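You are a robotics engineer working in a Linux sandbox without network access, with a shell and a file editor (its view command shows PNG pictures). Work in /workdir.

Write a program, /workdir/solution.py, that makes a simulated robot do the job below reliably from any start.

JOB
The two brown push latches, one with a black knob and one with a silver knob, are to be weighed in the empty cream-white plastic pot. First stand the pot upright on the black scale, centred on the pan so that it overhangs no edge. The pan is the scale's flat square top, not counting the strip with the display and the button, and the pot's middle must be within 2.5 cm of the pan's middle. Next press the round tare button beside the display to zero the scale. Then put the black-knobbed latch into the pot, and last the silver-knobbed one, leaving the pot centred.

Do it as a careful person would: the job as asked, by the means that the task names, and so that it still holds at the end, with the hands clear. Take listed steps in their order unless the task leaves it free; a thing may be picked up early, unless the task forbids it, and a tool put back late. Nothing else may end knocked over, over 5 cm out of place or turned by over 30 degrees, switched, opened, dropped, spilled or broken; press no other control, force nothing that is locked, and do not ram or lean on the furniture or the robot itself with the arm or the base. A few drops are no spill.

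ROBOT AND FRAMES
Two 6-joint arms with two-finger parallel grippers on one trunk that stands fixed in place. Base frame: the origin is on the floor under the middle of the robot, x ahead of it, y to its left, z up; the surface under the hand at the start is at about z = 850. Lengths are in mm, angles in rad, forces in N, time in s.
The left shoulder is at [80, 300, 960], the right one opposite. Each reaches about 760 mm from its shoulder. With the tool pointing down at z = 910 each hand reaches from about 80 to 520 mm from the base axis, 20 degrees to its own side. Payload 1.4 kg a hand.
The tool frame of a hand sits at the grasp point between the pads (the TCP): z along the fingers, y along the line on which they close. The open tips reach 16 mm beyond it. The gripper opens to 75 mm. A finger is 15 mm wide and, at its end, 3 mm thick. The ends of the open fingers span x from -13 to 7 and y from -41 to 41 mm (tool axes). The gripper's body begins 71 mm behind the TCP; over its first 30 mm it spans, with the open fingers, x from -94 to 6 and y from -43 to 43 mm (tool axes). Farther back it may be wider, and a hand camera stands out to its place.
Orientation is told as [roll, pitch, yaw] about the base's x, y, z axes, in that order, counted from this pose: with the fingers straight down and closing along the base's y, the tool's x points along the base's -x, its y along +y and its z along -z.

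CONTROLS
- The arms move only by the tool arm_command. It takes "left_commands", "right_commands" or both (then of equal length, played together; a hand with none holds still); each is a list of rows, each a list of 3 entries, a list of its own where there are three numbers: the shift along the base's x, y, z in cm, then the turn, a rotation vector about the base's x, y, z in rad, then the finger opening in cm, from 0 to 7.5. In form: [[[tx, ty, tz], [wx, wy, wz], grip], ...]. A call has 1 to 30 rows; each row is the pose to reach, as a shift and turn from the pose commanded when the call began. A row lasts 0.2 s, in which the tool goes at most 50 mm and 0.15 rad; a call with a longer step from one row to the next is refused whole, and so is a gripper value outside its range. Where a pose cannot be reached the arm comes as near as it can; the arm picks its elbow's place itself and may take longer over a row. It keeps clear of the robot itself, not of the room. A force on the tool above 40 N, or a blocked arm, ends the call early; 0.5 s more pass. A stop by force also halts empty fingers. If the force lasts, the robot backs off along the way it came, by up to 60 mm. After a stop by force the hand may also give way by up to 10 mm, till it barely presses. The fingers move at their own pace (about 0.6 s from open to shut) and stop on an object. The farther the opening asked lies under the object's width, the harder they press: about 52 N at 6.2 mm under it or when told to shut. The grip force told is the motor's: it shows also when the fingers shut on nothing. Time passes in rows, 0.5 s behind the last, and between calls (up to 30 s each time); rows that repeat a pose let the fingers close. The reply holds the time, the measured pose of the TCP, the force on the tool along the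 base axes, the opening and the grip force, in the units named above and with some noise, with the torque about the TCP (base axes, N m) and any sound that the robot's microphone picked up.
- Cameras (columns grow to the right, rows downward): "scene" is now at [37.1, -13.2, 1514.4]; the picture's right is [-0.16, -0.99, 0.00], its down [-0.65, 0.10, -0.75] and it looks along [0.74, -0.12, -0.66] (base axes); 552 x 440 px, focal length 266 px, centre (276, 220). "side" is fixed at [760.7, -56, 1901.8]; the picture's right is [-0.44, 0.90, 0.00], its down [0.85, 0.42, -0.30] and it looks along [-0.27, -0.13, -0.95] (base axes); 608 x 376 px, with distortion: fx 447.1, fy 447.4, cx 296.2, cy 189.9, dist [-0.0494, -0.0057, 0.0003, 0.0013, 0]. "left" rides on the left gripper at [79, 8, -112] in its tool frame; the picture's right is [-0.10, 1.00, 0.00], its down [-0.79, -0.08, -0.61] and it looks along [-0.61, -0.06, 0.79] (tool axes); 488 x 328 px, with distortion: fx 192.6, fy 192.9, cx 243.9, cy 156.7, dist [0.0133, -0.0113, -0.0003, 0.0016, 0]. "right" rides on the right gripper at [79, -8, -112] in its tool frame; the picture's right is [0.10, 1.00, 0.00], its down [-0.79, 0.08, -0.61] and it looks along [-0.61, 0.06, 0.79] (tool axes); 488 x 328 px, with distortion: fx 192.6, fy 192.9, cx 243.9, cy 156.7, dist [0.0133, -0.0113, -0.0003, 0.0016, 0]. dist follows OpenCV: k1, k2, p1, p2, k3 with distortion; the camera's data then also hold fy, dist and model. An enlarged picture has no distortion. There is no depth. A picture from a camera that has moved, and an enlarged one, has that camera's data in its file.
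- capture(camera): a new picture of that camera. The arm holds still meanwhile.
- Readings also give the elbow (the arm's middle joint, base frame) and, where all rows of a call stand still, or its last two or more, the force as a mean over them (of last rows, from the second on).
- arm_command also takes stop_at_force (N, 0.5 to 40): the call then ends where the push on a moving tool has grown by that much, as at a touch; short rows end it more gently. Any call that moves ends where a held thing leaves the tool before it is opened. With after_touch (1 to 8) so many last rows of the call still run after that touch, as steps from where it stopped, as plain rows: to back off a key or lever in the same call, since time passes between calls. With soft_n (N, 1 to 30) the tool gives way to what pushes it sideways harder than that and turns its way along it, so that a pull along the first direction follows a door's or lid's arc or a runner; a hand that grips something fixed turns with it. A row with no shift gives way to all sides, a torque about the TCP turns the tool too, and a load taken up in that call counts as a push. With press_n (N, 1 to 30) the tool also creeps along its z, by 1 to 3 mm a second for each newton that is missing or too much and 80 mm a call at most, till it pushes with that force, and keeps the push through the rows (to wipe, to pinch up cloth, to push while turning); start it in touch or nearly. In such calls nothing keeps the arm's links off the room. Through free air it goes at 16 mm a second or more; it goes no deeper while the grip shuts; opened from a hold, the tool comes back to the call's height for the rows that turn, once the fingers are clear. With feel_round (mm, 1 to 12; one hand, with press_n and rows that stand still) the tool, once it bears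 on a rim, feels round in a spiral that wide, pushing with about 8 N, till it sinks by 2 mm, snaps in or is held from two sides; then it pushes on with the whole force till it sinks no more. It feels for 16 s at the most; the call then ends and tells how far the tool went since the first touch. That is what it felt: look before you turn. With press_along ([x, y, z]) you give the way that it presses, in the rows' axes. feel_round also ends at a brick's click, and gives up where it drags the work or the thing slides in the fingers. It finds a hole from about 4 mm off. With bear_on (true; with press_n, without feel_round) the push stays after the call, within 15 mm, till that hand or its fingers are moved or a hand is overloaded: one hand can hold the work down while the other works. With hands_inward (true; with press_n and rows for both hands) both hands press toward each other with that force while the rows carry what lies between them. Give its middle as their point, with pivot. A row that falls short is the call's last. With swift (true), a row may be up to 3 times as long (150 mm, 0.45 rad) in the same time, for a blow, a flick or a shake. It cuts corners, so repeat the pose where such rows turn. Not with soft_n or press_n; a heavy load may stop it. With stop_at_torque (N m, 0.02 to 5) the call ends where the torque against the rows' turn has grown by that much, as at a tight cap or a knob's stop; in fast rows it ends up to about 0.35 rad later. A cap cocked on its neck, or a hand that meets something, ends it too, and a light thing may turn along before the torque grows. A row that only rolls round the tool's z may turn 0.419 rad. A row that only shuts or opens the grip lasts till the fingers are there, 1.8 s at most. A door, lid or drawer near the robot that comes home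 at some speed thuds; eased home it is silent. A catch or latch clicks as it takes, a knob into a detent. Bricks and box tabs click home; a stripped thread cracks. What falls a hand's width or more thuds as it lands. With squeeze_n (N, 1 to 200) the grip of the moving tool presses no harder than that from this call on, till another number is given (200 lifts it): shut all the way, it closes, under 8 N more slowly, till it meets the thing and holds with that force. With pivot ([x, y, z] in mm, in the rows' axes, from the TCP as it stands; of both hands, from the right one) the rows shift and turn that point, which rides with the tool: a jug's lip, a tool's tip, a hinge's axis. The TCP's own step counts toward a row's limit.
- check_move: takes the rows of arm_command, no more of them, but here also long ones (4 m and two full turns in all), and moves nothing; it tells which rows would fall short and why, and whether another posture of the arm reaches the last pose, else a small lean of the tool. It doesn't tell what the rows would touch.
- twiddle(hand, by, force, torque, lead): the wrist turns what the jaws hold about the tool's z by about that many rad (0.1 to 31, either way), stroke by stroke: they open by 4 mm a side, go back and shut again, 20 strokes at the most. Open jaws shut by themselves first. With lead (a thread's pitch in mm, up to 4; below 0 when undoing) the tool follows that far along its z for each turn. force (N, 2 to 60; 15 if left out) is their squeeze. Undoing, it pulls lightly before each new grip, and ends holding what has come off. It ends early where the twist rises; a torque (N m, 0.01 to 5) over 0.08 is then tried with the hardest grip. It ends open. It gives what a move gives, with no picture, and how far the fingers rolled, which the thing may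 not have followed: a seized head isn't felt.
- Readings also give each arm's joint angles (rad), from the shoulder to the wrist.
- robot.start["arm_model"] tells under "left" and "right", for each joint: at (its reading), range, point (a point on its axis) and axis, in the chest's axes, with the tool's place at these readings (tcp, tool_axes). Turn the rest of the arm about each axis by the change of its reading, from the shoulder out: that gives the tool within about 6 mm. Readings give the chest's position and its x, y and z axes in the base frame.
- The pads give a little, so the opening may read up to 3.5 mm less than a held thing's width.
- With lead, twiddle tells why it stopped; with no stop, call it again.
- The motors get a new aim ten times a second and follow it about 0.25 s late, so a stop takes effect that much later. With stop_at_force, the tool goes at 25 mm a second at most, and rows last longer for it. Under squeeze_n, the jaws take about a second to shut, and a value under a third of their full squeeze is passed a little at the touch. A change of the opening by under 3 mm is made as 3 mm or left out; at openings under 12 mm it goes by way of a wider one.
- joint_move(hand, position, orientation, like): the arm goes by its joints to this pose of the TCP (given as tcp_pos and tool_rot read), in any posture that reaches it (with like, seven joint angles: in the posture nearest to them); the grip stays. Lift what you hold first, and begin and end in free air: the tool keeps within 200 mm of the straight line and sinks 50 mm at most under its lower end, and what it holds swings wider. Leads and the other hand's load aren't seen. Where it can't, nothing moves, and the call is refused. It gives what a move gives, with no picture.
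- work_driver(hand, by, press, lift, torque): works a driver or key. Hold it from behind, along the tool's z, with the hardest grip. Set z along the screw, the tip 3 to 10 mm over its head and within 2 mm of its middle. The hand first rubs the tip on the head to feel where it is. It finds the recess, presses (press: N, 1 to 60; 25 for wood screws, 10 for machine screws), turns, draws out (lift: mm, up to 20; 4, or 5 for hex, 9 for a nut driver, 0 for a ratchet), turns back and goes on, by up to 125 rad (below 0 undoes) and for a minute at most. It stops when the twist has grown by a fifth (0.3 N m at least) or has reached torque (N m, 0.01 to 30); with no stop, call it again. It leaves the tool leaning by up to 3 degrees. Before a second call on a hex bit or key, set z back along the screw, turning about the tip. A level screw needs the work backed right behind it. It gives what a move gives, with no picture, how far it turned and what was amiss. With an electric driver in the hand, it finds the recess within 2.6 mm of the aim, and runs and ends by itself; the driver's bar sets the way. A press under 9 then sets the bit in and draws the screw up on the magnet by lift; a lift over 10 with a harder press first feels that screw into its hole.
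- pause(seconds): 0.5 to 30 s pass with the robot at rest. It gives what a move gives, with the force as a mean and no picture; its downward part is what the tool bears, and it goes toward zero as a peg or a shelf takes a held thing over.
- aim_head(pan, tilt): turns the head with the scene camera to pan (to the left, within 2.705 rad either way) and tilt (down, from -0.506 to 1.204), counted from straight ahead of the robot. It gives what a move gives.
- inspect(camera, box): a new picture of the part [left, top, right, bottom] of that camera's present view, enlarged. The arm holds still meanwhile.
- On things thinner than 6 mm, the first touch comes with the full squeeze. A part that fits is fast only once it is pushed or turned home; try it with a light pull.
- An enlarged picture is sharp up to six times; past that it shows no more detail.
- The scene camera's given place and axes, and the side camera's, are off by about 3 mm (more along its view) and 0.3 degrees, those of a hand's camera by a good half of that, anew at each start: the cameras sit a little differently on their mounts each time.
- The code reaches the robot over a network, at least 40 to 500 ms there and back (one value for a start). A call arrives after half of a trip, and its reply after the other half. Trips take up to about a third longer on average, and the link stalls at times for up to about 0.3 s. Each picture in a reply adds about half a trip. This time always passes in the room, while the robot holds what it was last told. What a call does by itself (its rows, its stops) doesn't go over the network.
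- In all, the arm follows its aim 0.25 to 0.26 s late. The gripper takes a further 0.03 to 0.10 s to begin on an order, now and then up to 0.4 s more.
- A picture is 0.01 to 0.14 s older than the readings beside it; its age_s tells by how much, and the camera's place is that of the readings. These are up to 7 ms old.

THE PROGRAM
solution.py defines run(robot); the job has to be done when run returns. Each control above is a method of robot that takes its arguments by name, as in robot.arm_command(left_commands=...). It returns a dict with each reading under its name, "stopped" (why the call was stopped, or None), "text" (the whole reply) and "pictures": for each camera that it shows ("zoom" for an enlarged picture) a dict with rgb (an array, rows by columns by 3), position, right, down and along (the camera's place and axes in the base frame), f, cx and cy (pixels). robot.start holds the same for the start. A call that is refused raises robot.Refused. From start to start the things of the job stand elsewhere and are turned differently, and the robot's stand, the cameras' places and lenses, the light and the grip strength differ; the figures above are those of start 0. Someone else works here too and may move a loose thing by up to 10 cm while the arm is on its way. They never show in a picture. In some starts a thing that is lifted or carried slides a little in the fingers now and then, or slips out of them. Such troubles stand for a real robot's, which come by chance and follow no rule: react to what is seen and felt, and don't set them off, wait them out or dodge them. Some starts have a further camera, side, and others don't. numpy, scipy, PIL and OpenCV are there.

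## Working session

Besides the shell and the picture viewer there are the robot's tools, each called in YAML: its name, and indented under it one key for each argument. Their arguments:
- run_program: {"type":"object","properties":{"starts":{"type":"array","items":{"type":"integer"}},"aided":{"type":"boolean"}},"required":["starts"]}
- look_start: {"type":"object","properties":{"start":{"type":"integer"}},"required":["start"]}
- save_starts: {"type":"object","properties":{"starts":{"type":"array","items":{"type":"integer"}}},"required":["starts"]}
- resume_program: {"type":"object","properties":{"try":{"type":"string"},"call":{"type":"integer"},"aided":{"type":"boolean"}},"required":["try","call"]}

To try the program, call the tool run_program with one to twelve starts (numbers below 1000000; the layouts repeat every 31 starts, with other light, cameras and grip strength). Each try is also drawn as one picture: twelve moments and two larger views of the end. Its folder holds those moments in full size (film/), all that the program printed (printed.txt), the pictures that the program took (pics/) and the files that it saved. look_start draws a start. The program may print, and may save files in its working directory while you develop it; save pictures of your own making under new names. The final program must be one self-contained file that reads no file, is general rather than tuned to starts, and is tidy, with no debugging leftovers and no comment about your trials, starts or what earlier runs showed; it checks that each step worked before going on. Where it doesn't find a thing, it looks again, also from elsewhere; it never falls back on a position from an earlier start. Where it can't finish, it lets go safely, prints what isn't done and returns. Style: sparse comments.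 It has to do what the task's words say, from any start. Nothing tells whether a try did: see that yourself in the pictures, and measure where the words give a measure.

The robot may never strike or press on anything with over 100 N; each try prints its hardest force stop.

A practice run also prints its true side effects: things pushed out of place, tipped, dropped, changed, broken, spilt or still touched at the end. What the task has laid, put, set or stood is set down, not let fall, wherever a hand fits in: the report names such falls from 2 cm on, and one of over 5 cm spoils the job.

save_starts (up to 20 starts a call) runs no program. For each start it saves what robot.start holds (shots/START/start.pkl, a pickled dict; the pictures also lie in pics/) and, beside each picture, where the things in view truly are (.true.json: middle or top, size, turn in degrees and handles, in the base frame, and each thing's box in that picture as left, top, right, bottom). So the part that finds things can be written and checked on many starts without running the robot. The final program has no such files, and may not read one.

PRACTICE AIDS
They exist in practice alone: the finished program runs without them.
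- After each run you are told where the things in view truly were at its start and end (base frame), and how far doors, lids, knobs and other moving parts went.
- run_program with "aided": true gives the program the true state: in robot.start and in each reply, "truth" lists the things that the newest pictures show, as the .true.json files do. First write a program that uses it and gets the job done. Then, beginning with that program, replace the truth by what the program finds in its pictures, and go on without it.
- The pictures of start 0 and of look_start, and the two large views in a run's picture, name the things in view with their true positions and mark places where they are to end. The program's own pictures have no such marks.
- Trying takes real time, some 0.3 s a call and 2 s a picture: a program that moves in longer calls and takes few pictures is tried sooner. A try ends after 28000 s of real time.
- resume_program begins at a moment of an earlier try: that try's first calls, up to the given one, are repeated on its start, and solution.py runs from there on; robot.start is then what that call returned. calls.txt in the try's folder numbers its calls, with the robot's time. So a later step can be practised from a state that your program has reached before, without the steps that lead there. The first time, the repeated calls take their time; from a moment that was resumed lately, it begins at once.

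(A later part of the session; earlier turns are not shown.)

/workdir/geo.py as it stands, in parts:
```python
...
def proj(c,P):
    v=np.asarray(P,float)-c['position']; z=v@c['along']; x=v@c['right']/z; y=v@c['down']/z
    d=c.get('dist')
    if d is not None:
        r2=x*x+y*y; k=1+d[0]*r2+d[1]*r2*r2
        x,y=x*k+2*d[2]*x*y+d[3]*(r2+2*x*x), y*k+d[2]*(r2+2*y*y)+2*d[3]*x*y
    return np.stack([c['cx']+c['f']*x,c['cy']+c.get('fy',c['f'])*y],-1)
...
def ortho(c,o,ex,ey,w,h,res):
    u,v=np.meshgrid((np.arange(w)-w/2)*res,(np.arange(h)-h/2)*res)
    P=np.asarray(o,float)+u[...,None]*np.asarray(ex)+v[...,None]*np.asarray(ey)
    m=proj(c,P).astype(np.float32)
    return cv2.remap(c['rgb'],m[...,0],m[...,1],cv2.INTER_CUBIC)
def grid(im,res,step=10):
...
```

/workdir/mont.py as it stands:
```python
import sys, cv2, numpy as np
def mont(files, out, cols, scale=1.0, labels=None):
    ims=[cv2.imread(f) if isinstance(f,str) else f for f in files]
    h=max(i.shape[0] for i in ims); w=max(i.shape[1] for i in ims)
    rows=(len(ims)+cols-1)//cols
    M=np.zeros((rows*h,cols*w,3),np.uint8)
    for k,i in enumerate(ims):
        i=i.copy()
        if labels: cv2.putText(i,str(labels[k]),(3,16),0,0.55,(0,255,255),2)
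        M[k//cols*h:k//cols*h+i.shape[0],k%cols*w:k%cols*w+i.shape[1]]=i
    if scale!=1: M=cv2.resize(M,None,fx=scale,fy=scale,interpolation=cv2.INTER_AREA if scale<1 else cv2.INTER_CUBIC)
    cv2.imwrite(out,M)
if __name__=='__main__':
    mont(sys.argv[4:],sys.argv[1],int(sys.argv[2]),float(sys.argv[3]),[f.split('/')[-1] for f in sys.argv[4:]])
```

View /workdir/v/a.png

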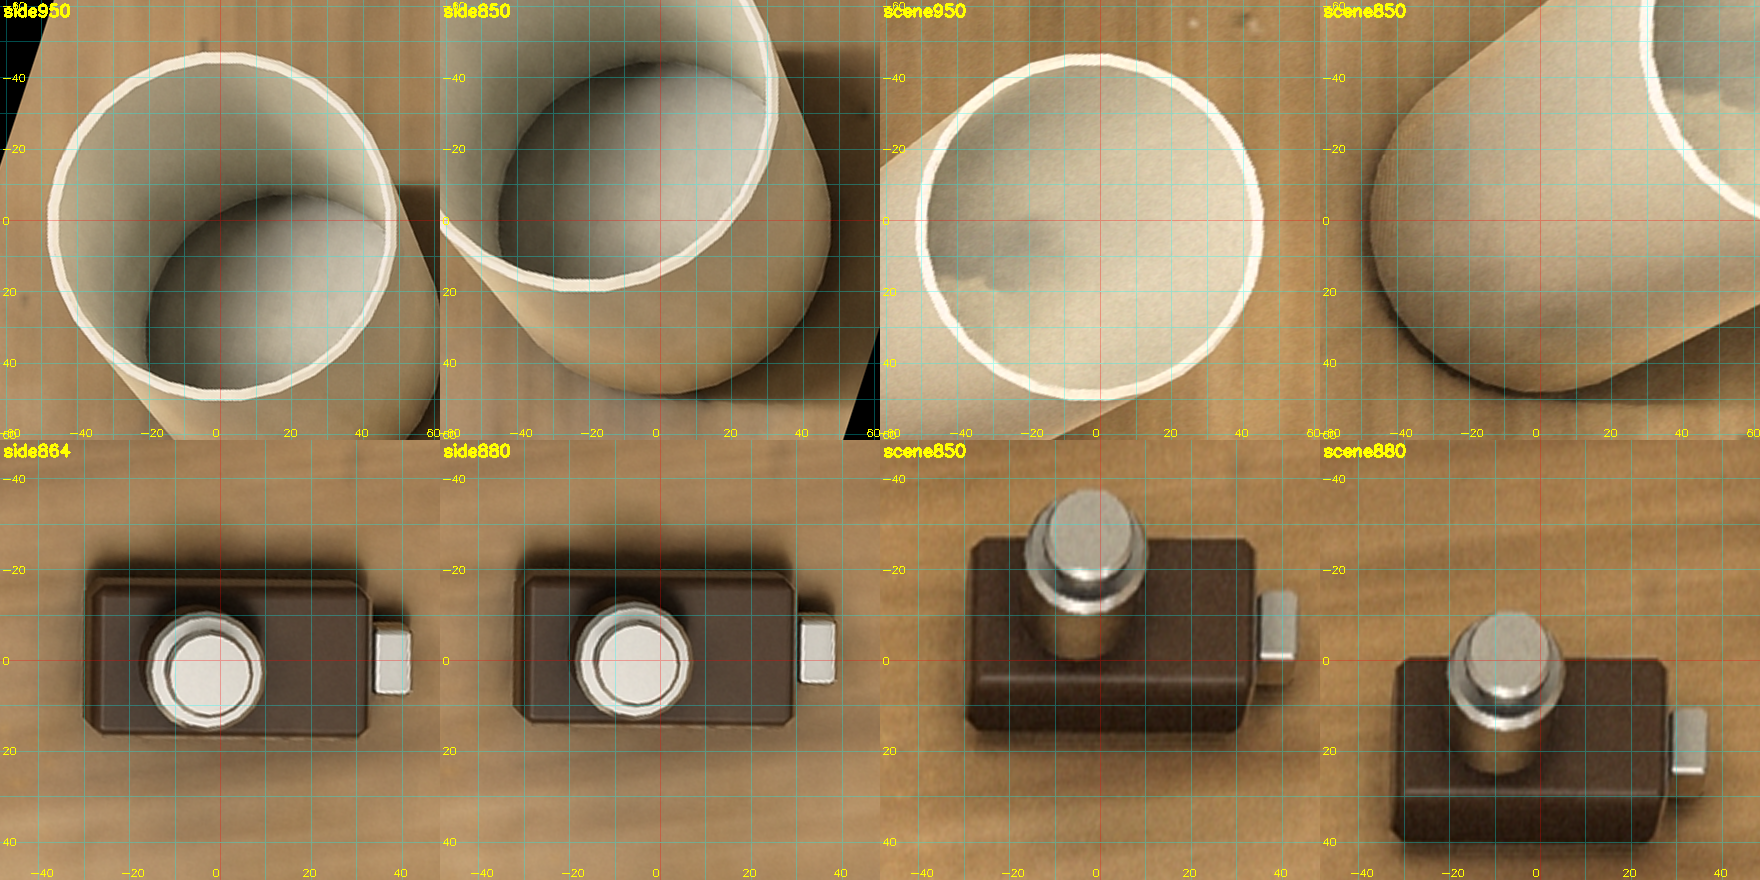

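View /workdir/v/b.png

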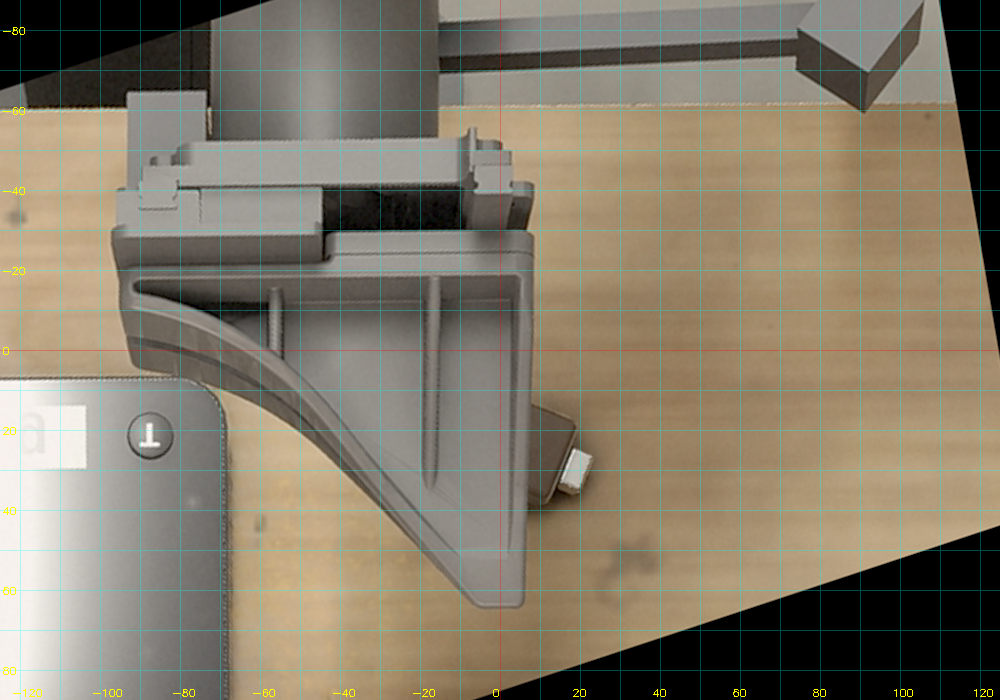

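```bash
cd /workdir; cat > solution.py <<'E'
import numpy as np, pickle
from scipy.spatial.transform import Rotation as Rot
R0=np.diag([-1.,1.,-1.])
def rv(v): return Rot.from_rotvec(v).as_matrix()
def rpy2R(r): return Rot.from_euler('xyz',r).as_matrix()@R0
def R2rpy(R): return Rot.from_matrix(R@R0).as_euler('xyz')
def toolR(az,pitch,roll=0): return rv([0,0,az])@rv([0,-pitch,0])@rv([0,0,roll])@R0
def run(robot):
    log=[]
    S={'r':robot.start}
    def note(tag,r):
        S['r']=r if 'left_tcp_pos' in r else S['r']
        log.append((tag,r)); return r
    def go(h,p,R,g=7.5,tag='go'):
        r=S['r']; p0=np.array(r[h+'_tcp_pos']); Rm=rpy2R(r[h+'_tool_rot'])
        d=np.array(p)-p0; w=Rot.from_matrix(R@Rm.T).as_rotvec()
        n=int(max(np.linalg.norm(d)/35,np.linalg.norm(w)/0.12,3))+1
        rows=[[list(d*k/n/10),list(w*k/n),g] for k in range(1,n+1)]
        r=note(tag,robot.arm_command(**{h+'_commands':rows}))
        print('   err',np.round(np.array(r[h+'_tcp_pos'])-p,1),np.round(Rot.from_matrix(rpy2R(r[h+'_tool_rot'])@R.T).as_rotvec(),3),r[h+'_wrist_force'],r['stopped'],r['t'])
    def zoom(cam,P,w,tag):
        c=S[cam]; v=np.array(P)-c['position']; u=c['cx']+c['f']*(v@c['right'])/(v@c['along']); t=c['cy']+c['f']*(v@c['down'])/(v@c['along'])
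        try: return note(tag,robot.inspect(camera=cam,box=[int(u-w/2),int(t-w*0.4),int(u+w/2),int(t+w*0.4)]))
        except robot.Refused as e: print('refused',tag,e)
    note('start',robot.start)
    note('up',robot.arm_command(left_commands=[[[0,0,3.5*k],[0,-0.1*k,0],7.5] for k in range(1,5)],right_commands=[[[0,0,3.5*k],[0,-0.1*k,0],7.5] for k in range(1,5)]))
    go('left',[200,560,1060],toolR(1.0,0.4))
    go('right',[200,-560,1060],toolR(-1.0,0.4))
    note('head',robot.aim_head(pan=-0.1,tilt=0.9))
    S['scene']=note('cap',robot.capture(camera='scene'))['pictures']['scene']
    S['side']=robot.start['pictures']['side']
    for y in (-330,0,330): zoom('scene',[560,y,850],170,'map')
    T=S['r']['truth']; T=T['things'] if isinstance(T,dict) else T
    g=lambda n:[np.array(t.get('centre') or t.get('top')) for t in T if t['name']==n]
    def visit(h,p,pitch,roll=0,grip=7.5):
        az=np.arctan2(p[1]-(300 if h=='left' else -300),p[0]-60)
        go(h,p,toolR(az,pitch,roll),grip); go(h,p,toolR(az,pitch,roll),grip)
        note('hand_'+h,robot.capture(camera=h))
    pan=g('parts scale pan')[0]; pot=g('plastic pot')[0]
    visit('left',np.array([400,300,1010]),0.3)
    visit('left',pot+[-20,0,100],0.5)
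    visit('left',pan+[-20,0,140],0.9)
    go('left',[200,560,1060],toolR(1.0,0.4))
    visit('right',np.array([400,-300,960]),0.1,0,3.4)
    visit('right',np.array([400,-300,960]),0.1,1.0,2.6)
    visit('right',np.array([400,-300,960]),0.1,-1.0,0)
    for l in g('push latch'): visit('right',l+[0,0,70],0.35)
    visit('right',pan+[0,0,140],0.9)
    visit('right',pan+[0,0,60],0.9)
    go('right',[600,-100,1100],toolR(0.35,1.57),3.4)
    zoom('side',[570,-110,1100],130,'gs')
    pickle.dump(log,open('log.pkl','wb'))
E
```

```text
(no output)
```

run_program:
  starts: [1,4,9]
  aided: true

```text
start 1: the program ran to its end; ended at 55 s after 41 calls; force stops 0; side effects: none; picture: runs/004_start1/film.png
truly, at the start (base frame, mm): plastic pot middle [518.0, 294.0, 900.0], turned 58.0 degrees; parts scale pan top [538.0, 49.0, 868.0], turned -90.0 degrees; parts scale tare button middle [434.0, -6.0, 869.0], slid to -0.0 (shut 0.0, open 2.0); push latch middle [432.0, -138.0, 865.0], turned -68.0 degrees; push latch middle [559.0, -164.0, 865.0], turned -96.0 degrees; parts scale middle [520.0, 49.0, 859.0], turned -90.0 degrees; charging socket middle [690.0, -101.0, 875.0], turned 0.0 degrees
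truly, at the end (base frame, mm): plastic pot middle [518.0, 294.0, 900.0], turned 58.0 degrees; parts scale pan top [538.0, 49.0, 868.0], turned -90.0 degrees; parts scale tare button middle [434.0, -6.0, 869.0], slid to -0.0 (shut 0.0, open 2.0); push latch middle [432.0, -138.0, 865.0], turned -68.0 degrees; push latch middle [559.0, -164.0, 865.0], turned -96.0 degrees; charging socket middle [690.0, -101.0, 875.0], turned 0.0 degrees; parts scale middle [520.0, 49.0, 859.0], turned -90.0 degrees; van curtain middle [530.0, 699.0, 851.0], its own corners [[367.0, 909.0, 851.0], [367.0, 505.0, 851.0], [685.0, 497.0, 851.0], [684.0, 899.0, 851.0]], 100% lying open
truly, parts that move: parts scale tare button slides from 0 (shut) to 2 (open) mm: -0 at the start, -0 to -0 on the way, -0 at the end
   err [-3.2 -4.6  2.4] [ 0.006 -0.003 -0.011] [-0.4, -5.1, -4.0] None 4.0
   err [1.9 0.9 5.3] [-0.012 -0.004  0.001] [-1.4, 1.9, -1.8] None 6.8
   err [-3.6  4.4  1.1] [-0.002  0.005  0.015] [-3.1, 0.9, -0.9] None 11.5
   err [ 0.8  0.9 -0.4] [0. 0. 0.] [-4.1, 0.3, -2.3] None 12.9
   err [-1.1 -1.2  0. ] [ 0.003  0.003 -0.004] [1.5, -0.7, 0.6] None 14.5
   err [ 1.6 -0.2  1. ] [ 0.003 -0.004  0.001] [-3.4, 0.2, -1.0] None 15.9
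   err [-1.   3.7  1.1] [-0.008  0.006  0.004] [-5.9, 3.7, -2.8] None 18.4
   err [ 1.2 -0.1 -1.5] [-0.003  0.007 -0.005] [-3.4, 2.8, -1.3] None 19.8
   err [ 4.  -3.7 -2.9] [ 0.016 -0.003 -0.009] [-1.2, -5.3, -4.2] None 24.2
   err [-5.3 -3.6  0.3] [-0.    -0.001 -0.011] [0.2, 0.0, 0.4] None 26.8
   err [ 0.8  2.1 -0.4] [-0.002  0.002  0.005] [-5.8, -1.8, -1.4] None 28.2
   err [ 1.2  1.5 -5.1] [ 0.002  0.016 -0.006] [0.8, -0.2, -0.4] None 30.9
   err [ 0.7  0.9 -0.5] [0.003 0.005 0.003] [2.3, 0.7, -0.2] None 32.3
   err [0.  0.9 0.8] [-0.017  0.022  0.02 ] [4.2, 0.5, 2.5] None 36.5
   err [ 0.1 -0.1  1.7] [-0.003  0.001 -0.003] [6.0, 0.2, 2.0] None 38.0
   err [-1.4 -4.2  1.5] [ 0.012  0.012 -0.016] [-3.9, -3.6, -0.8] None 41.2
   err [-1.7  1.7  2. ] [ 0.008 -0.001  0.011] [-3.0, -1.9, -0.7] None 42.6
   err [3.3 2.8 3.8] [ 0.003 -0.011  0.008] [-13.8, -3.7, -3.8] None 44.2
   err [ -1.    0.9 -10.8] [-0.007  0.019  0.004] [7.2, 2.2, 2.5] None 45.6
   err [ 1.6 -3.7 -4.1] [-0.002  0.017 -0.016] [0.3, 0.2, -0.4] None 47.8
   err [ 0.8 -0.9 -0.3] [ 0.    -0.007 -0.001] [-0.7, 0.5, -1.0] None 49.2
   err [-2.2  0.2 14.6] [ 0.01  -0.021  0.001] [4.5, 2.0, 2.6] None 50.9
   err [-1.4  0.6 -1.3] [-0.001 -0.001  0.003] [-4.5, -3.5, 0.1] None 52.3
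   err [  2.1   7.  -10.6] [-0.008  0.017  0.004] [3.9, 1.1, -1.6] None 54.5

start 4: the program ran to its end; ended at 62 s after 41 calls; force stops 0; side effects: none; picture: runs/004_start4/film.png
truly, at the start (base frame, mm): plastic pot middle [444.0, 200.0, 900.0], turned -68.0 degrees; parts scale pan top [547.0, 0.0, 868.0], turned -90.0 degrees; parts scale tare button middle [443.0, -55.0, 869.0], slid to -0.0 (shut 0.0, open 2.0); push latch middle [499.0, -170.0, 865.0], turned -175.0 degrees; push latch middle [547.0, -326.0, 865.0], turned 47.0 degrees; parts scale middle [529.0, 0.0, 859.0], turned -90.0 degrees; charging socket middle [699.0, -150.0, 875.0], turned 0.0 degrees
truly, at the end (base frame, mm): plastic pot middle [444.0, 200.0, 900.0], turned -68.0 degrees; parts scale pan top [547.0, 0.0, 868.0], turned -90.0 degrees; parts scale tare button middle [443.0, -55.0, 869.0], slid to -0.0 (shut 0.0, open 2.0); push latch middle [499.0, -170.0, 865.0], turned -175.0 degrees; push latch middle [547.0, -326.0, 865.0], turned 47.0 degrees; charging socket middle [699.0, -150.0, 875.0], turned 0.0 degrees; parts scale middle [529.0, 0.0, 859.0], turned -90.0 degrees
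truly, parts that move: parts scale tare button slides from 0 (shut) to 2 (open) mm: -0 at the start, -0 to -0 on the way, -0 at the end
   err [-1.5 -3.1  2. ] [ 0.003 -0.002 -0.01 ] [-1.0, -3.5, -3.3] None 4.1
   err [ 0.2 -0.1  4.9] [-0.009 -0.     0.   ] [-0.3, -2.1, 1.7] None 7.1
   err [-3.1  3.1  0.1] [0.004 0.003 0.015] [-6.4, 0.9, -3.8] None 12.8
   err [1.5 1.1 0.3] [-0.    -0.     0.004] [-0.7, 0.3, -0.4] None 14.3
   err [ 3.2 -1.5  0. ] [-0.001  0.002 -0.011] [5.4, -0.8, 3.1] None 16.3
   err [-0.1 -0.1 -2.7] [-0.     0.008 -0.002] [4.3, -0.3, 1.7] None 17.9
   err [-3.8  3.6  2.6] [-0.006 -0.005  0.01 ] [-4.1, 2.4, -1.2] None 20.6
   err [ 2.4 -1.2  3.1] [-0.003 -0.009  0.004] [-4.6, 3.5, -1.8] None 22.1
   err [ 0.9 -5.  -3.9] [-0.007 -0.003 -0.013] [-0.8, -4.4, -4.5] None 27.1
   err [-1.  -0.5  1.1] [ 0.002 -0.01  -0.007] [-3.8, 0.3, -1.4] None 29.9
   err [ 0.4 -0.1  0.7] [ 0.     0.004 -0.004] [-3.3, -1.9, -0.7] None 31.5
   err [ 1.1  0.4 -4.2] [-0.002  0.018 -0.004] [2.8, -0.3, -1.1] None 34.5
   err [-0.6  0.3 -0.1] [-0.002  0.001  0.003] [3.1, -0.5, 1.0] None 36.1
   err [0.1 0.2 0.4] [-0.021  0.012  0.018] [2.9, 0.8, 1.3] None 40.6
   err [-0.1 -0.6  0.5] [ 0.001  0.004 -0.007] [4.2, -0.2, 0.9] None 42.2
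   err [-2.  -2.5  3.4] [ 0.01   0.006 -0.008] [-5.1, -1.8, -0.9] None 45.6
   err [-0.2  0.9  0.2] [0.005 0.    0.006] [-4.4, -2.3, -1.2] None 47.2
   err [1.7 3.6 1.3] [-0.001 -0.013  0.009] [-9.5, 0.5, -1.9] None 49.4
   err [0.7 0.7 0.2] [ 0.     0.001 -0.001] [0.2, 0.8, -0.2] None 51.0
   err [-3.1 -4.5 -1. ] [-0.     0.015 -0.009] [-7.6, -5.3, -2.5] None 54.1
   err [ 0.7 -0.4 -0.8] [-0.001 -0.002 -0.001] [-4.6, -3.3, -2.6] None 55.7
   err [2.5 2.7 6.3] [ 0.007 -0.013  0.001] [3.6, 1.1, 1.9] None 57.7
   err [0.4 0.8 0.5] [-0.    -0.002  0.001] [0.1, -0.3, 1.9] None 59.3
   err [  2.1   0.3 -12.9] [-0.016  0.022  0.001] [6.6, 2.1, 1.6] None 61.7

start 9: the program ran to its end; ended at 58 s after 41 calls; force stops 0; side effects: none; picture: runs/004_start9/film.png
truly, at the start (base frame, mm): plastic pot middle [469.0, 242.0, 900.0], turned 48.0 degrees; parts scale pan top [533.0, 0.0, 868.0], turned -90.0 degrees; parts scale tare button middle [429.0, -55.0, 869.0], slid to -0.0 (shut 0.0, open 2.0); push latch middle [452.0, -151.0, 865.0], turned 43.0 degrees; push latch middle [519.0, -264.0, 865.0], turned 73.0 degrees; parts scale middle [515.0, 0.0, 859.0], turned -90.0 degrees; charging socket middle [685.0, -150.0, 875.0], turned 0.0 degrees
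truly, at the end (base frame, mm): plastic pot middle [469.0, 242.0, 900.0], turned 48.0 degrees; parts scale pan top [533.0, 0.0, 868.0], turned -90.0 degrees; parts scale tare button middle [429.0, -55.0, 869.0], slid to -0.0 (shut 0.0, open 2.0); push latch middle [452.0, -151.0, 865.0], turned 43.0 degrees; push latch middle [519.0, -264.0, 865.0], turned 73.0 degrees; charging socket middle [685.0, -150.0, 875.0], turned 0.0 degrees; parts scale middle [515.0, 0.0, 859.0], turned -90.0 degrees
truly, parts that move: parts scale tare button slides from 0 (shut) to 2 (open) mm: -0 at the start, -0 to -0 on the way, -0 at the end
   err [-0.1 -1.9  3.5] [ 0.013 -0.009 -0.007] [-1.8, -3.5, -3.9] None 3.9
   err [-1.3  0.   4.2] [-0.017 -0.005 -0.004] [-1.3, 5.3, -4.9] None 6.6
   err [-2.5  1.8  0.9] [0.006 0.008 0.016] [-6.4, -0.7, -4.4] None 11.8
   err [0.8 0.3 0.9] [-0.    -0.     0.003] [-3.8, 1.5, -1.1] None 13.3
   err [1.5 1.1 4.1] [-0.002 -0.004 -0.003] [2.6, 0.7, 1.9] None 15.1
   err [-0.2 -1.  -2.2] [-0.001  0.001 -0.009] [3.1, 0.3, 2.2] None 16.6
   err [-1.5  4.  -2.3] [0.005 0.008 0.011] [1.0, -1.3, 0.7] None 19.2
   err [ 1.3 -1.4  1.3] [-0.001 -0.006 -0.002] [-1.2, 1.0, 1.1] None 20.7
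   err [ 1.3 -4.6 -2.4] [ 0.002 -0.009 -0.005] [-1.4, -2.8, -3.2] None 25.5
   err [ 1.1 -1.8 -0.1] [-0.002 -0.003 -0.007] [-5.4, -1.3, -2.8] None 28.2
   err [0.7 0.  0.7] [ 0.002 -0.003 -0.002] [-3.4, -0.4, -0.7] None 29.7
   err [ 0.8  2.3 -3.5] [-0.     0.022  0.002] [6.2, 1.7, 1.7] None 32.5
   err [-0.3  0.8  0.7] [-0.005 -0.002  0.006] [4.3, 0.2, 1.7] None 34.0
   err [ 0.3 -0.1 -1. ] [-0.013  0.019  0.008] [4.9, -0.9, 1.5] None 38.4
   err [-0.5 -1.5  0.1] [ 0.    -0.001 -0.002] [4.7, 0.3, 1.0] None 39.9
   err [-3.8 -2.2  3.5] [ 0.01   0.007 -0.014] [-8.7, -4.0, -2.4] None 43.3
   err [0.6 0.7 1.3] [ 0.006 -0.002  0.006] [-4.8, -2.3, -1.7] None 44.8
   err [3.1 2.6 0.1] [ 0.002 -0.018  0.015] [-7.8, -1.1, -2.5] None 46.6
   err [0.2 0.6 0.5] [-0.001  0.01   0.001] [-5.1, 0.8, -2.1] None 48.1
   err [-3.6 -3.2  1.1] [ 0.007  0.01  -0.008] [-6.8, -4.2, -2.6] None 50.6
   err [ 2.2  0.8 -0.6] [-0.001 -0.    -0.002] [-5.8, -3.9, -2.1] None 52.1
   err [1.4 1.3 4.4] [ 0.001 -0.004 -0.003] [0.8, 0.2, 2.6] None 54.0
   err [ 0.2  0.3 -0.9] [ 0.001 -0.003 -0.003] [0.5, 0.3, 1.9] None 55.5
   err [  0.4   0.2 -13.9] [-0.021  0.023  0.003] [1.5, 1.8, -0.7] None 57.8
```

```bash
cd /workdir; python3 - <<'E'
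import pickle,cv2
from mont import mont
from geo import *; from kin import *
L=pickle.load(open('runs/004_start1/log.pkl','rb'))
ims=[];lab=[]
for t,r in L:
    if t.startswith('hand_'):
        ims.append(r['pictures'][t[5:]]['rgb'][...,::-1]); lab.append(t)
prev=None
for t,r in L:
    if t=='go': prev=r
    if t=='gs': c=r['pictures']['zoom']
p=np.array(prev['right_tcp_pos']); R=rpy2R(prev['right_tool_rot'])
im=ortho(c,p+R@[0,0,-30],R[:,1],R[:,2],488,328,0.35); im=(255*(im/255.)**0.6).astype(np.uint8)
ims.append(grid(im,0.35)); lab.append('side')
k=0
for t,r in L:
    if t=='go': prev=r
    if t=='hand_right':
        c=r['pictures']['right']; p=np.array(prev['right_tcp_pos']); R=rpy2R(prev['right_tool_rot'])
        im=ortho(c,p+R@[7,0,-30],R[:,1],R[:,2],488,328,0.35); im=(255*(im/255.)**0.6).astype(np.uint8)
        ims.append(grid(im,0.35)); lab.append('x=7 %s'%prev['right_opening']); break
mont(ims,'v/a.png',4,1,lab)
E
```

```text
(no output)
```

View /workdir/v/a.png

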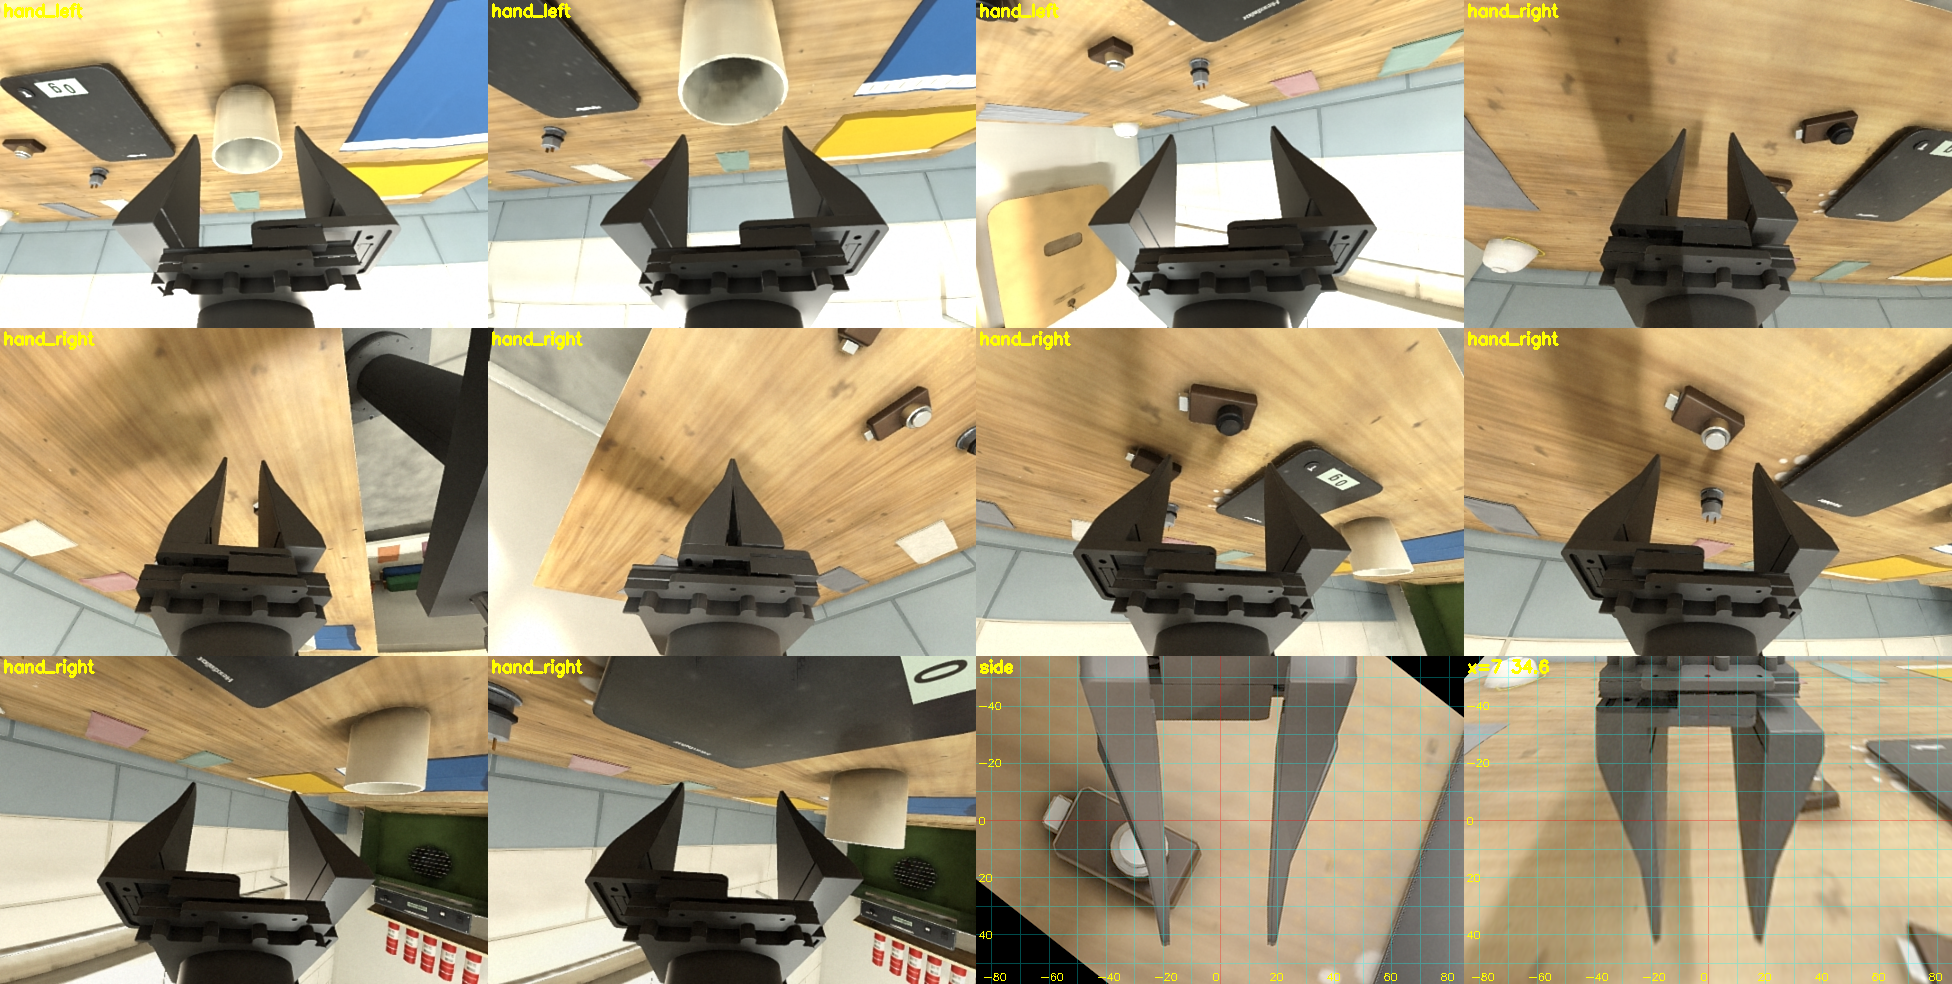

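```bash
cd /workdir; cat > reg0.py <<'E'
import pickle,cv2,sys
from mont import mont
from geo import *; from kin import *
from scipy.optimize import least_squares
X0,X1,Y0,Y1=250,950,-700,700
gx,gy=np.meshgrid(np.arange(X0,X1,1.0),np.arange(Y0,Y1,1.0),indexing='ij')
G=np.stack([gx,gy,np.full_like(gx,850)],-1)
def warp(c,P):
    m=proj(c,P).astype(np.float32); h,w=c['rgb'].shape[:2]
    ok=(m[...,0]>1)&(m[...,0]<w-2)&(m[...,1]>1)&(m[...,1]<h-2)&((P-c['position'])@c['along']>20)
    return cv2.remap(c['rgb'],m[...,0],m[...,1],cv2.INTER_LINEAR),ok
def tablemap(pics):
    M=np.zeros(gx.shape+(3,),np.uint8)
    for c in pics:
        im,ok=warp(c,G); M[ok]=im[ok]
    return M
if __name__=='__main__':
  L=pickle.load(open(f'runs/004_start{sys.argv[1]}/log.pkl','rb'))
  M=tablemap([r['pictures']['zoom'] for t,r in L if t=='map'])
  H=[r['pictures'][t[5:]] for t,r in L if t.startswith('hand_')]
  ims=[M[...,::-1]]
  for k in (0,3,6):
    im,ok=warp(H[k],G); o=M.copy(); o[ok]=(0.5*im[ok]+0.5*M[ok]); ims.append(o[...,::-1])
  mont([i[::-1,::-1] for i in ims],'v/a.png',2,0.7)
E
python3 reg0.py 4
```

```text
(no output)
```

View /workdir/v/a.png

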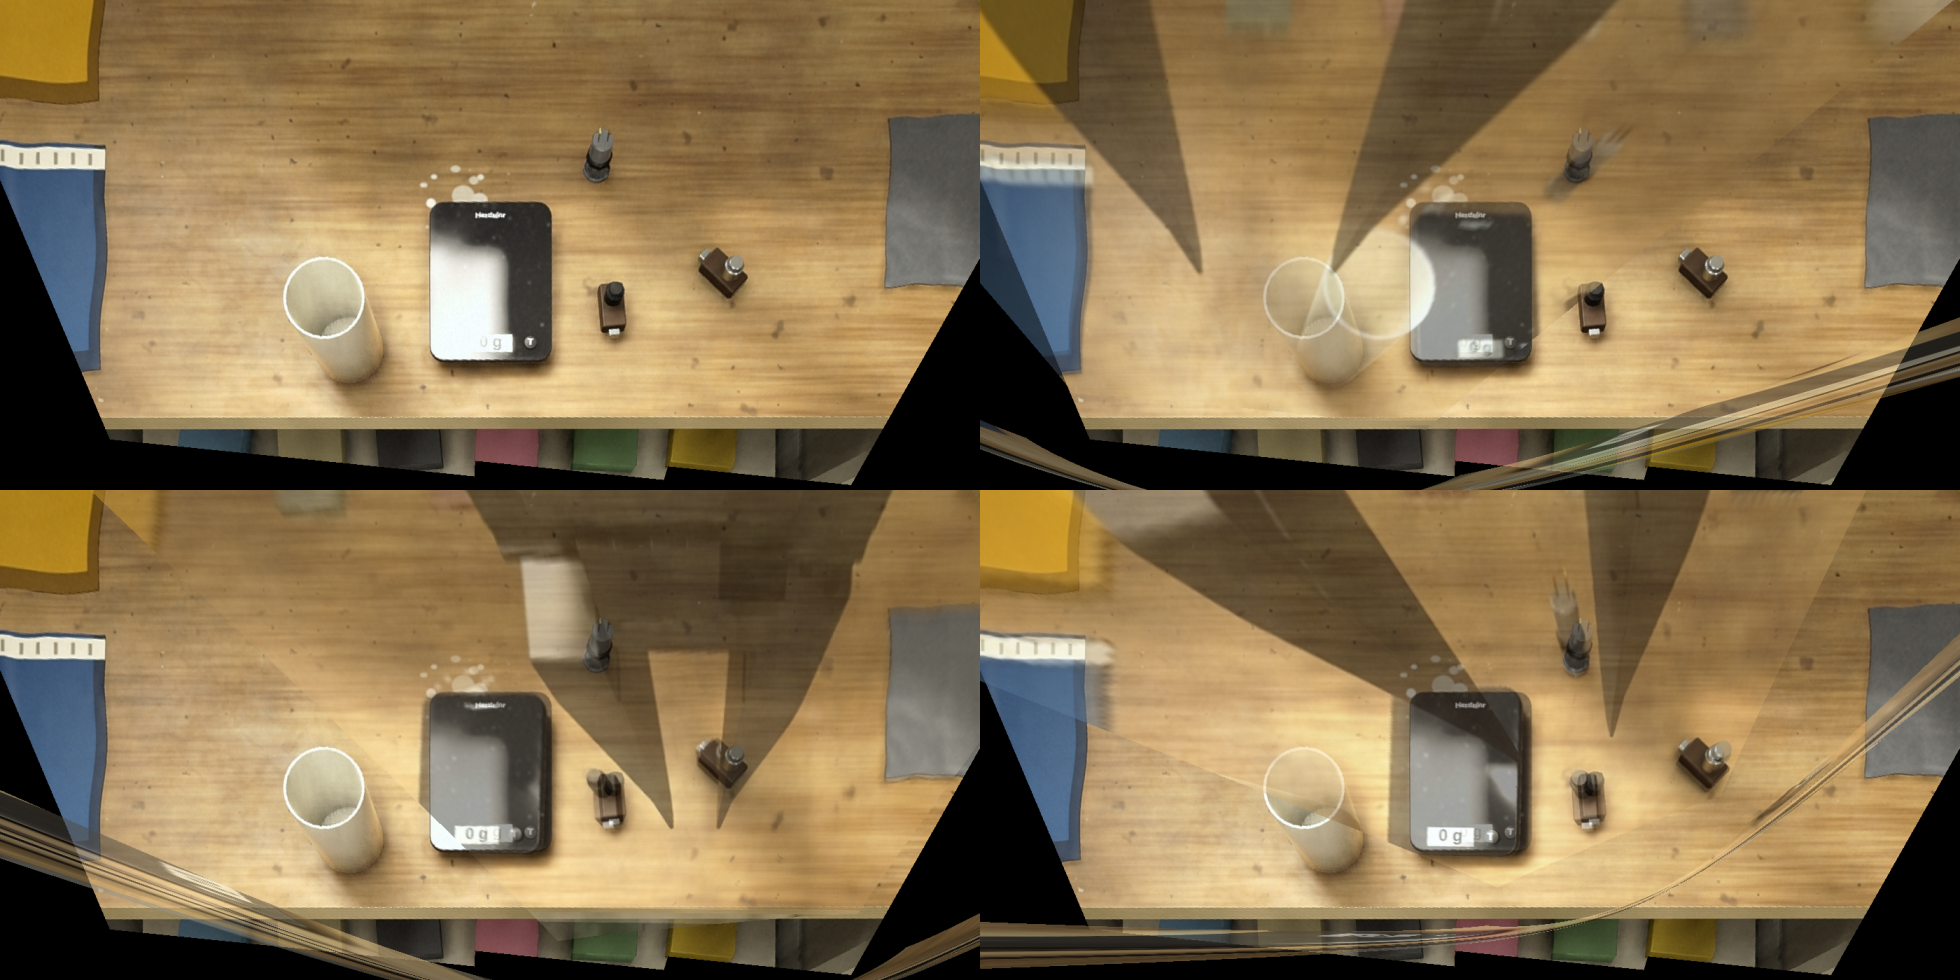

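```bash
cd /workdir; cat > reg1.py <<'E'
import pickle,cv2,sys,time
from reg0 import *
def moved(c,x,piv):
    R=rv(x[3:]); o=dict(c); o['position']=piv+R@(c['position']-piv)+x[:3]
    for k in('right','down','along'): o[k]=R@c[k]
    return o
def undist(c):
    h,w=c['rgb'].shape[:2]; K=np.array([[c['f'],0,c['cx']],[0,c['fy'],c['cy']],[0,0,1]])
    o=dict(c); o['rgb']=cv2.undistort(c['rgb'],K,c['dist']); o.pop('dist'); return o
def band(g,ok,s1,s2):
    w=ok.astype(np.float32); B=lambda a,s:cv2.GaussianBlur(a,(0,0),s)
    return (B(g*w,s1)/(B(w,s1)+1e-3)-B(g*w,s2)/(B(w,s2)+1e-3))*w
def wood(rgb):
    f=cv2.GaussianBlur(rgb.astype(np.float32),(0,0),1)+1; r,g,b=f[...,0],f[...,1],f[...,2]
    return (r/b>1.4)&(r/b<3.2)&(r>70)&(r/g<1.6)
def register(c,M,Mok,piv,dbg=None):
    c=undist(c); h,w=c['rgb'].shape[:2]
    uv=np.stack(np.meshgrid(np.arange(w),np.arange(h)),-1).astype(np.float32)
    g=np.log(c['rgb'].astype(np.float32).mean(-1)+10); ok=cv2.morphologyEx(wood(c['rgb']).astype(np.uint8),cv2.MORPH_CLOSE,np.ones((7,7)));ok=cv2.erode(ok,np.ones((5,5)))>0
    Mg=np.log(M.astype(np.float32).mean(-1)+10); x=np.zeros(6)
    for rad,hw,s1,s2 in((22,22,1.5,6),(8,18,1.2,5),(4,14,1,4),(3,14,1,4)):
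        cc=moved(c,x,piv); r=ray(cc,uv); t=(850-cc['position'][2])/np.minimum(r[...,2],-1e-3); P=cc['position']+r*t[...,None]
        mx,my=(P[...,1]-Y0).astype(np.float32),(P[...,0]-X0).astype(np.float32)
        V=cv2.remap(Mg,mx,my,cv2.INTER_LINEAR); Vok=(cv2.remap(Mok.astype(np.uint8),mx,my,cv2.INTER_NEAREST)>0)&(t<450)&(r[...,2]<-0.2)
        a=band(g,ok,s1,s2); b=cv2.copyMakeBorder(band(V,Vok,s1,s2),rad,rad,rad,rad,0); pts=[];obs=[];Ws=[]
        for v in range(hw,h-hw,12):
            for u in range(hw,w-hw,12):
                sl=np.s_[v-hw:v+hw+1,u-hw:u+hw+1]
                if (ok[sl]&Vok[sl]).mean()<0.75: continue
                m=cv2.matchTemplate(b[v-hw:v+hw+1+2*rad,u-hw:u+hw+1+2*rad],a[sl],cv2.TM_CCOEFF_NORMED)
                j,i=np.unravel_index(m.argmax(),m.shape)
                if m[j,i]<0.5 or min(i,j)==0 or max(i,j)==2*rad: continue
                Hs=-np.array([[m[j,i+1]-2*m[j,i]+m[j,i-1],(m[j+1,i+1]+m[j-1,i-1]-m[j+1,i-1]-m[j-1,i+1])/4],[0,m[j+1,i]-2*m[j,i]+m[j-1,i]]]); Hs[1,0]=Hs[0,1]
                if np.linalg.eigvalsh(Hs)[0]<1e-3: continue
                d=np.linalg.solve(Hs,[(m[j,i+1]-m[j,i-1])/2,(m[j+1,i]-m[j-1,i])/2])
                if np.abs(d).max()>1.5: continue
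                pts.append(onz(cc,np.array([u+i-rad+d[0],v+j-rad+d[1]]),850)); obs.append([u,v]); Ws.append(np.linalg.cholesky(Hs/0.1).T)
        if len(pts)<8: return x,0,0
        pts,obs,Ws=map(np.array,(pts,obs,Ws))
        f=lambda x:np.r_[np.einsum('nij,nj->ni',Ws,proj(moved(c,x,piv),pts)-obs).ravel(),x[:3]/20,x[3:]/0.2]
        for sc in(rad/3,0.5): x=least_squares(f,x,loss='cauchy',f_scale=sc,x_scale=[1,1,1,.01,.01,.01]).x
        e=np.linalg.norm(f(x)[:-6].reshape(-1,2),axis=1)
    if dbg is not None: dbg+= [np.uint8(np.clip(128+a*1500,0,255)),np.uint8(np.clip(128+b[rad:-rad,rad:-rad]*1500,0,255))]
    return x,(e<0.7).sum(),len(e)
if __name__=='__main__':
 np.set_printoptions(suppress=True,linewidth=200)
 for s in sys.argv[1:]:
  L=pickle.load(open(f'runs/004_start{s}/log.pkl','rb'))
  M=tablemap([r['pictures']['zoom'] for t,r in L if t=='map']); Mok=cv2.erode(cv2.morphologyEx(wood(M).astype(np.uint8),cv2.MORPH_CLOSE,np.ones((9,9))),np.ones((7,7)))>0
  dbg=[]
  for t,r in L:
    if t in('go','start'): prev=r
    for h in(['left','right'] if t=='start' else [t[5:]] if t.startswith('hand_') else []):
        t0=time.time(); p=np.array(prev[h+'_tcp_pos']); x,n,N=register(r['pictures'][h],M,Mok,p,dbg); R=rpy2R(prev[h+'_tool_rot'])
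        print(s,h,p.round(),'d',x[:3].round(1),'rot',np.degrees(x[3:]).round(1),'tool',(R.T@x[:3]).round(1),np.degrees(R.T@x[3:]).round(1),n,N,'%.1fs'%(time.time()-t0))
 mont([cv2.cvtColor(d,cv2.COLOR_GRAY2BGR) for d in dbg[2:]],'v/a.png',4)
E
python3 reg1.py 1 4 9
```

```text
1 left [303. 298. 890.] d [-2.3 -3.5  0.7] rot [-1.2 -3.7 -0.7] tool [ 2.3 -3.5 -0.7] [ 1.1 -3.7  0.8] 52 56 0.3s
1 right [ 397. -303.  884.] d [-3.1 -1.5  3.5] rot [ 0.7 -0.4  2.4] tool [ 3.1 -1.6 -3.5] [-0.7 -0.4 -2.4] 379 393 0.8s
1 left [ 401.  301. 1010.] d [-5.1 -1.5  4.3] rot [-0.8 -3.7 -0.7] tool [ 3.6 -1.5 -5.7] [ 1.  -3.7  0.5] 152 170 0.4s
1 left [ 500.  294. 1001.] d [-6.2 -2.   6. ] rot [-0.5 -3.7 -1.1] tool [ 2.5 -2.1 -8.2] [ 0.9 -3.7  0.7] 70 82 0.3s
1 left [ 519.   49. 1006.] d [-9.8 -3.7  8.7] rot [-0.9 -3.1 -0.9] tool [ -2.5  -8.1 -10.7] [ 0.3 -3.2  1.1] 107 114 0.3s
1 right [ 401. -298.  960.] d [-3.4 -1.8  3.7] rot [ 0.4 -0.4  2.4] tool [ 3.  -1.8 -4. ] [-0.7 -0.4 -2.3] 322 354 0.7s
1 right [ 401. -299.  960.] d [-1.6 -1.6  2.9] rot [ 0.4 -0.1  2.4] tool [ 2.1  0.2 -3.1] [-0.3 -0.6 -2.3] 295 320 0.6s
1 right [ 400. -300.  962.] d [-4.1  2.2  3.2] rot [ 0.1 -0.5  2.7] tool [ 3.9 -2.  -3.6] [-0.7  0.  -2.7] 280 298 0.6s
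1 right [ 430. -136.  937.] d [-4.1 -4.1  2.3] rot [-0.3 -0.3  2.5] tool [ 4.3 -2.1 -4.1] [-0.5 -0.2 -2.4] 278 324 0.6s
1 right [ 558. -163.  924.] d [-4.1 -0.9  1.3] rot [-0.3 -0.1  2.8] tool [ 3.5  0.2 -2.6] [-0.6 -0.1 -2.8] 252 282 0.6s
1 right [ 539.   48. 1008.] d [-4.1 -5.6 -2.6] rot [-1.8 -0.9  2. ] tool [ 6.2 -2.1 -3.6] [-0.4  0.3 -2.8] 112 128 0.3s
1 right [537.  50. 927.] d [-4.4 -6.4 -1.7] rot [-1.6 -1.   2.2] tool [ 5.9 -2.5 -4.7] [-0.5  0.2 -2.8] 53 60 0.2s
4 left [306. 300. 885.] d [ 0.5 -0.6  1.5] rot [-0.6 -1.9  0.1] tool [-0.5 -0.6 -1.5] [ 0.6 -1.9 -0.1] 69 78 0.2s
4 right [ 398. -303.  884.] d [ 2.1 -4.   1.2] rot [ 1.  -0.8  0.9] tool [-2.1 -4.  -1.2] [-1.  -0.8 -0.9] 280 307 0.7s
4 left [ 402.  301. 1010.] d [-1.8  1.   3.9] rot [-0.5 -1.9 -0.1] tool [ 0.5  1.  -4.3] [ 0.5 -1.9 -0.1] 190 205 0.4s
4 left [424. 200. 997.] d [-1.8 -0.6  4.3] rot [-0.5 -1.6 -0.3] tool [-0.7 -1.1 -4.6] [ 0.2 -1.6  0.2] 174 187 0.4s
4 left [ 529.   -1. 1011.] d [-1.5  1.1  3.6] rot [-0.2 -1.4 -0.3] tool [-1.7  0.2 -3.7] [-0.2 -1.2  0.6] 102 108 0.3s
4 right [ 400. -300.  961.] d [ 1.2 -4.2  1.7] rot [ 0.9 -0.9  0.9] tool [-1.4 -4.2 -1.6] [-0.9 -0.9 -0.8] 300 329 0.6s
4 right [ 399. -300.  960.] d [ 2.6 -5.   1.5] rot [ 0.9 -0.5  0.8] tool [ 2.7 -5.  -1.2] [-0.1 -1.1 -0.7] 233 259 0.5s
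4 right [ 400. -301.  960.] d [ 1.5 -1.4  2. ] rot [ 0.7 -0.8  1.2] tool [-2.   0.7 -1.9] [-1.1  0.2 -1.1] 261 292 0.6s
4 right [ 499. -169.  935.] d [ 1.8 -5.3  1.3] rot [ 0.6 -0.4  1.2] tool [-0.6 -5.5 -1.1] [-0.8 -0.6 -1. ] 178 205 0.5s
4 right [ 548. -325.  935.] d [ 2.4 -2.6  1.5] rot [ 0.5 -0.7  1.3] tool [-2.8 -2.5 -0.5] [-1.  -0.6 -1. ] 281 310 0.6s
4 right [ 548.   -0. 1007.] d [ 2.1 -5.6 -0.7] rot [-0.5 -0.5  1.2] tool [ 1.2 -5.8 -0.5] [-0.5 -0.2 -1.3] 94 105 0.3s
4 right [547.   1. 928.] d [ 2.8 -4.9 -1. ] rot [-0.5 -0.5  1.2] tool [ 0.9 -5.7  0.4] [-0.5 -0.2 -1.3] 37 39 0.2s
9 left [307. 300. 885.] d [-2.3 -4.1  2.6] rot [ 1.2  1.  -2.8] tool [ 2.2 -4.1 -2.6] [-1.1  1.   2.8] 29 31 0.2s
9 right [ 399. -297.  884.] d [-6.2  2.7 -0.4] rot [1.1 3.2 1. ] tool [6.2 2.7 0.4] [-1.2  3.2 -0.9] 142 173 0.4s
9 left [ 401.  300. 1011.] d [-5.7 -3.2 -0.1] rot [ 1.8  1.1 -2.3] tool [ 5.5 -3.1 -1.6] [-1.1  1.1  2.8] 120 134 0.3s
9 left [449. 241. 998.] d [-6.2 -2.2 -1. ] rot [ 2.5  1.  -1.9] tool [ 5.6 -3.2 -1.9] [-1.1  1.4  2.8] 134 145 0.3s
9 left [ 514.   -1. 1009.] d [-6.4  1.9 -7.3] rot [ 3.9 -0.4 -0.9] tool [ 9.7 -2.  -0.5] [-1.4  1.8  3.3] 105 115 0.3s
9 right [ 401. -300.  961.] d [-7.4  1.6 -2.3] rot [0.9 3.3 0.8] tool [7.6 1.6 1.5] [-0.9  3.3 -0.7] 165 188 0.4s
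9 right [ 400. -299.  961.] d [-7.3  1.7 -3.6] rot [0.9 3.7 1.2] tool [2.6 7.3 2.8] [-3.7  1.2 -1.1] 227 260 0.5s
9 right [ 400. -302.  960.] d [-8.2  5.4 -2.7] rot [1.3 3.3 1.3] tool [ 9.1 -4.2  1.9] [ 2.   2.9 -1.1] 219 236 0.5s
9 right [ 453. -150.  936.] d [-6.7 -7.  -7.1] rot [-0.8  3.4  1.2] tool [10.7 -4.1  3.6] [-0.9  3.5 -0.9] 176 210 0.5s
9 right [ 519. -263.  936.] d [-10.2   0.8  -6. ] rot [0.3 3.6 1.4] tool [11.5  1.6  2.3] [-1.   3.6 -1.1] 285 314 0.6s
9 right [ 535.    1. 1007.] d [ -1.7 -33.1 -27. ] rot [16.6 -3.8  1. ] tool [ 33.  -27.1   1.8] [ -8.2 -12.1   8.8] 0 0 0.1s
9 right [533.   0. 927.] d [0. 0. 0.] rot [0. 0. 0.] tool [0. 0. 0.] [0. 0. 0.] 0 0 0.1s
```

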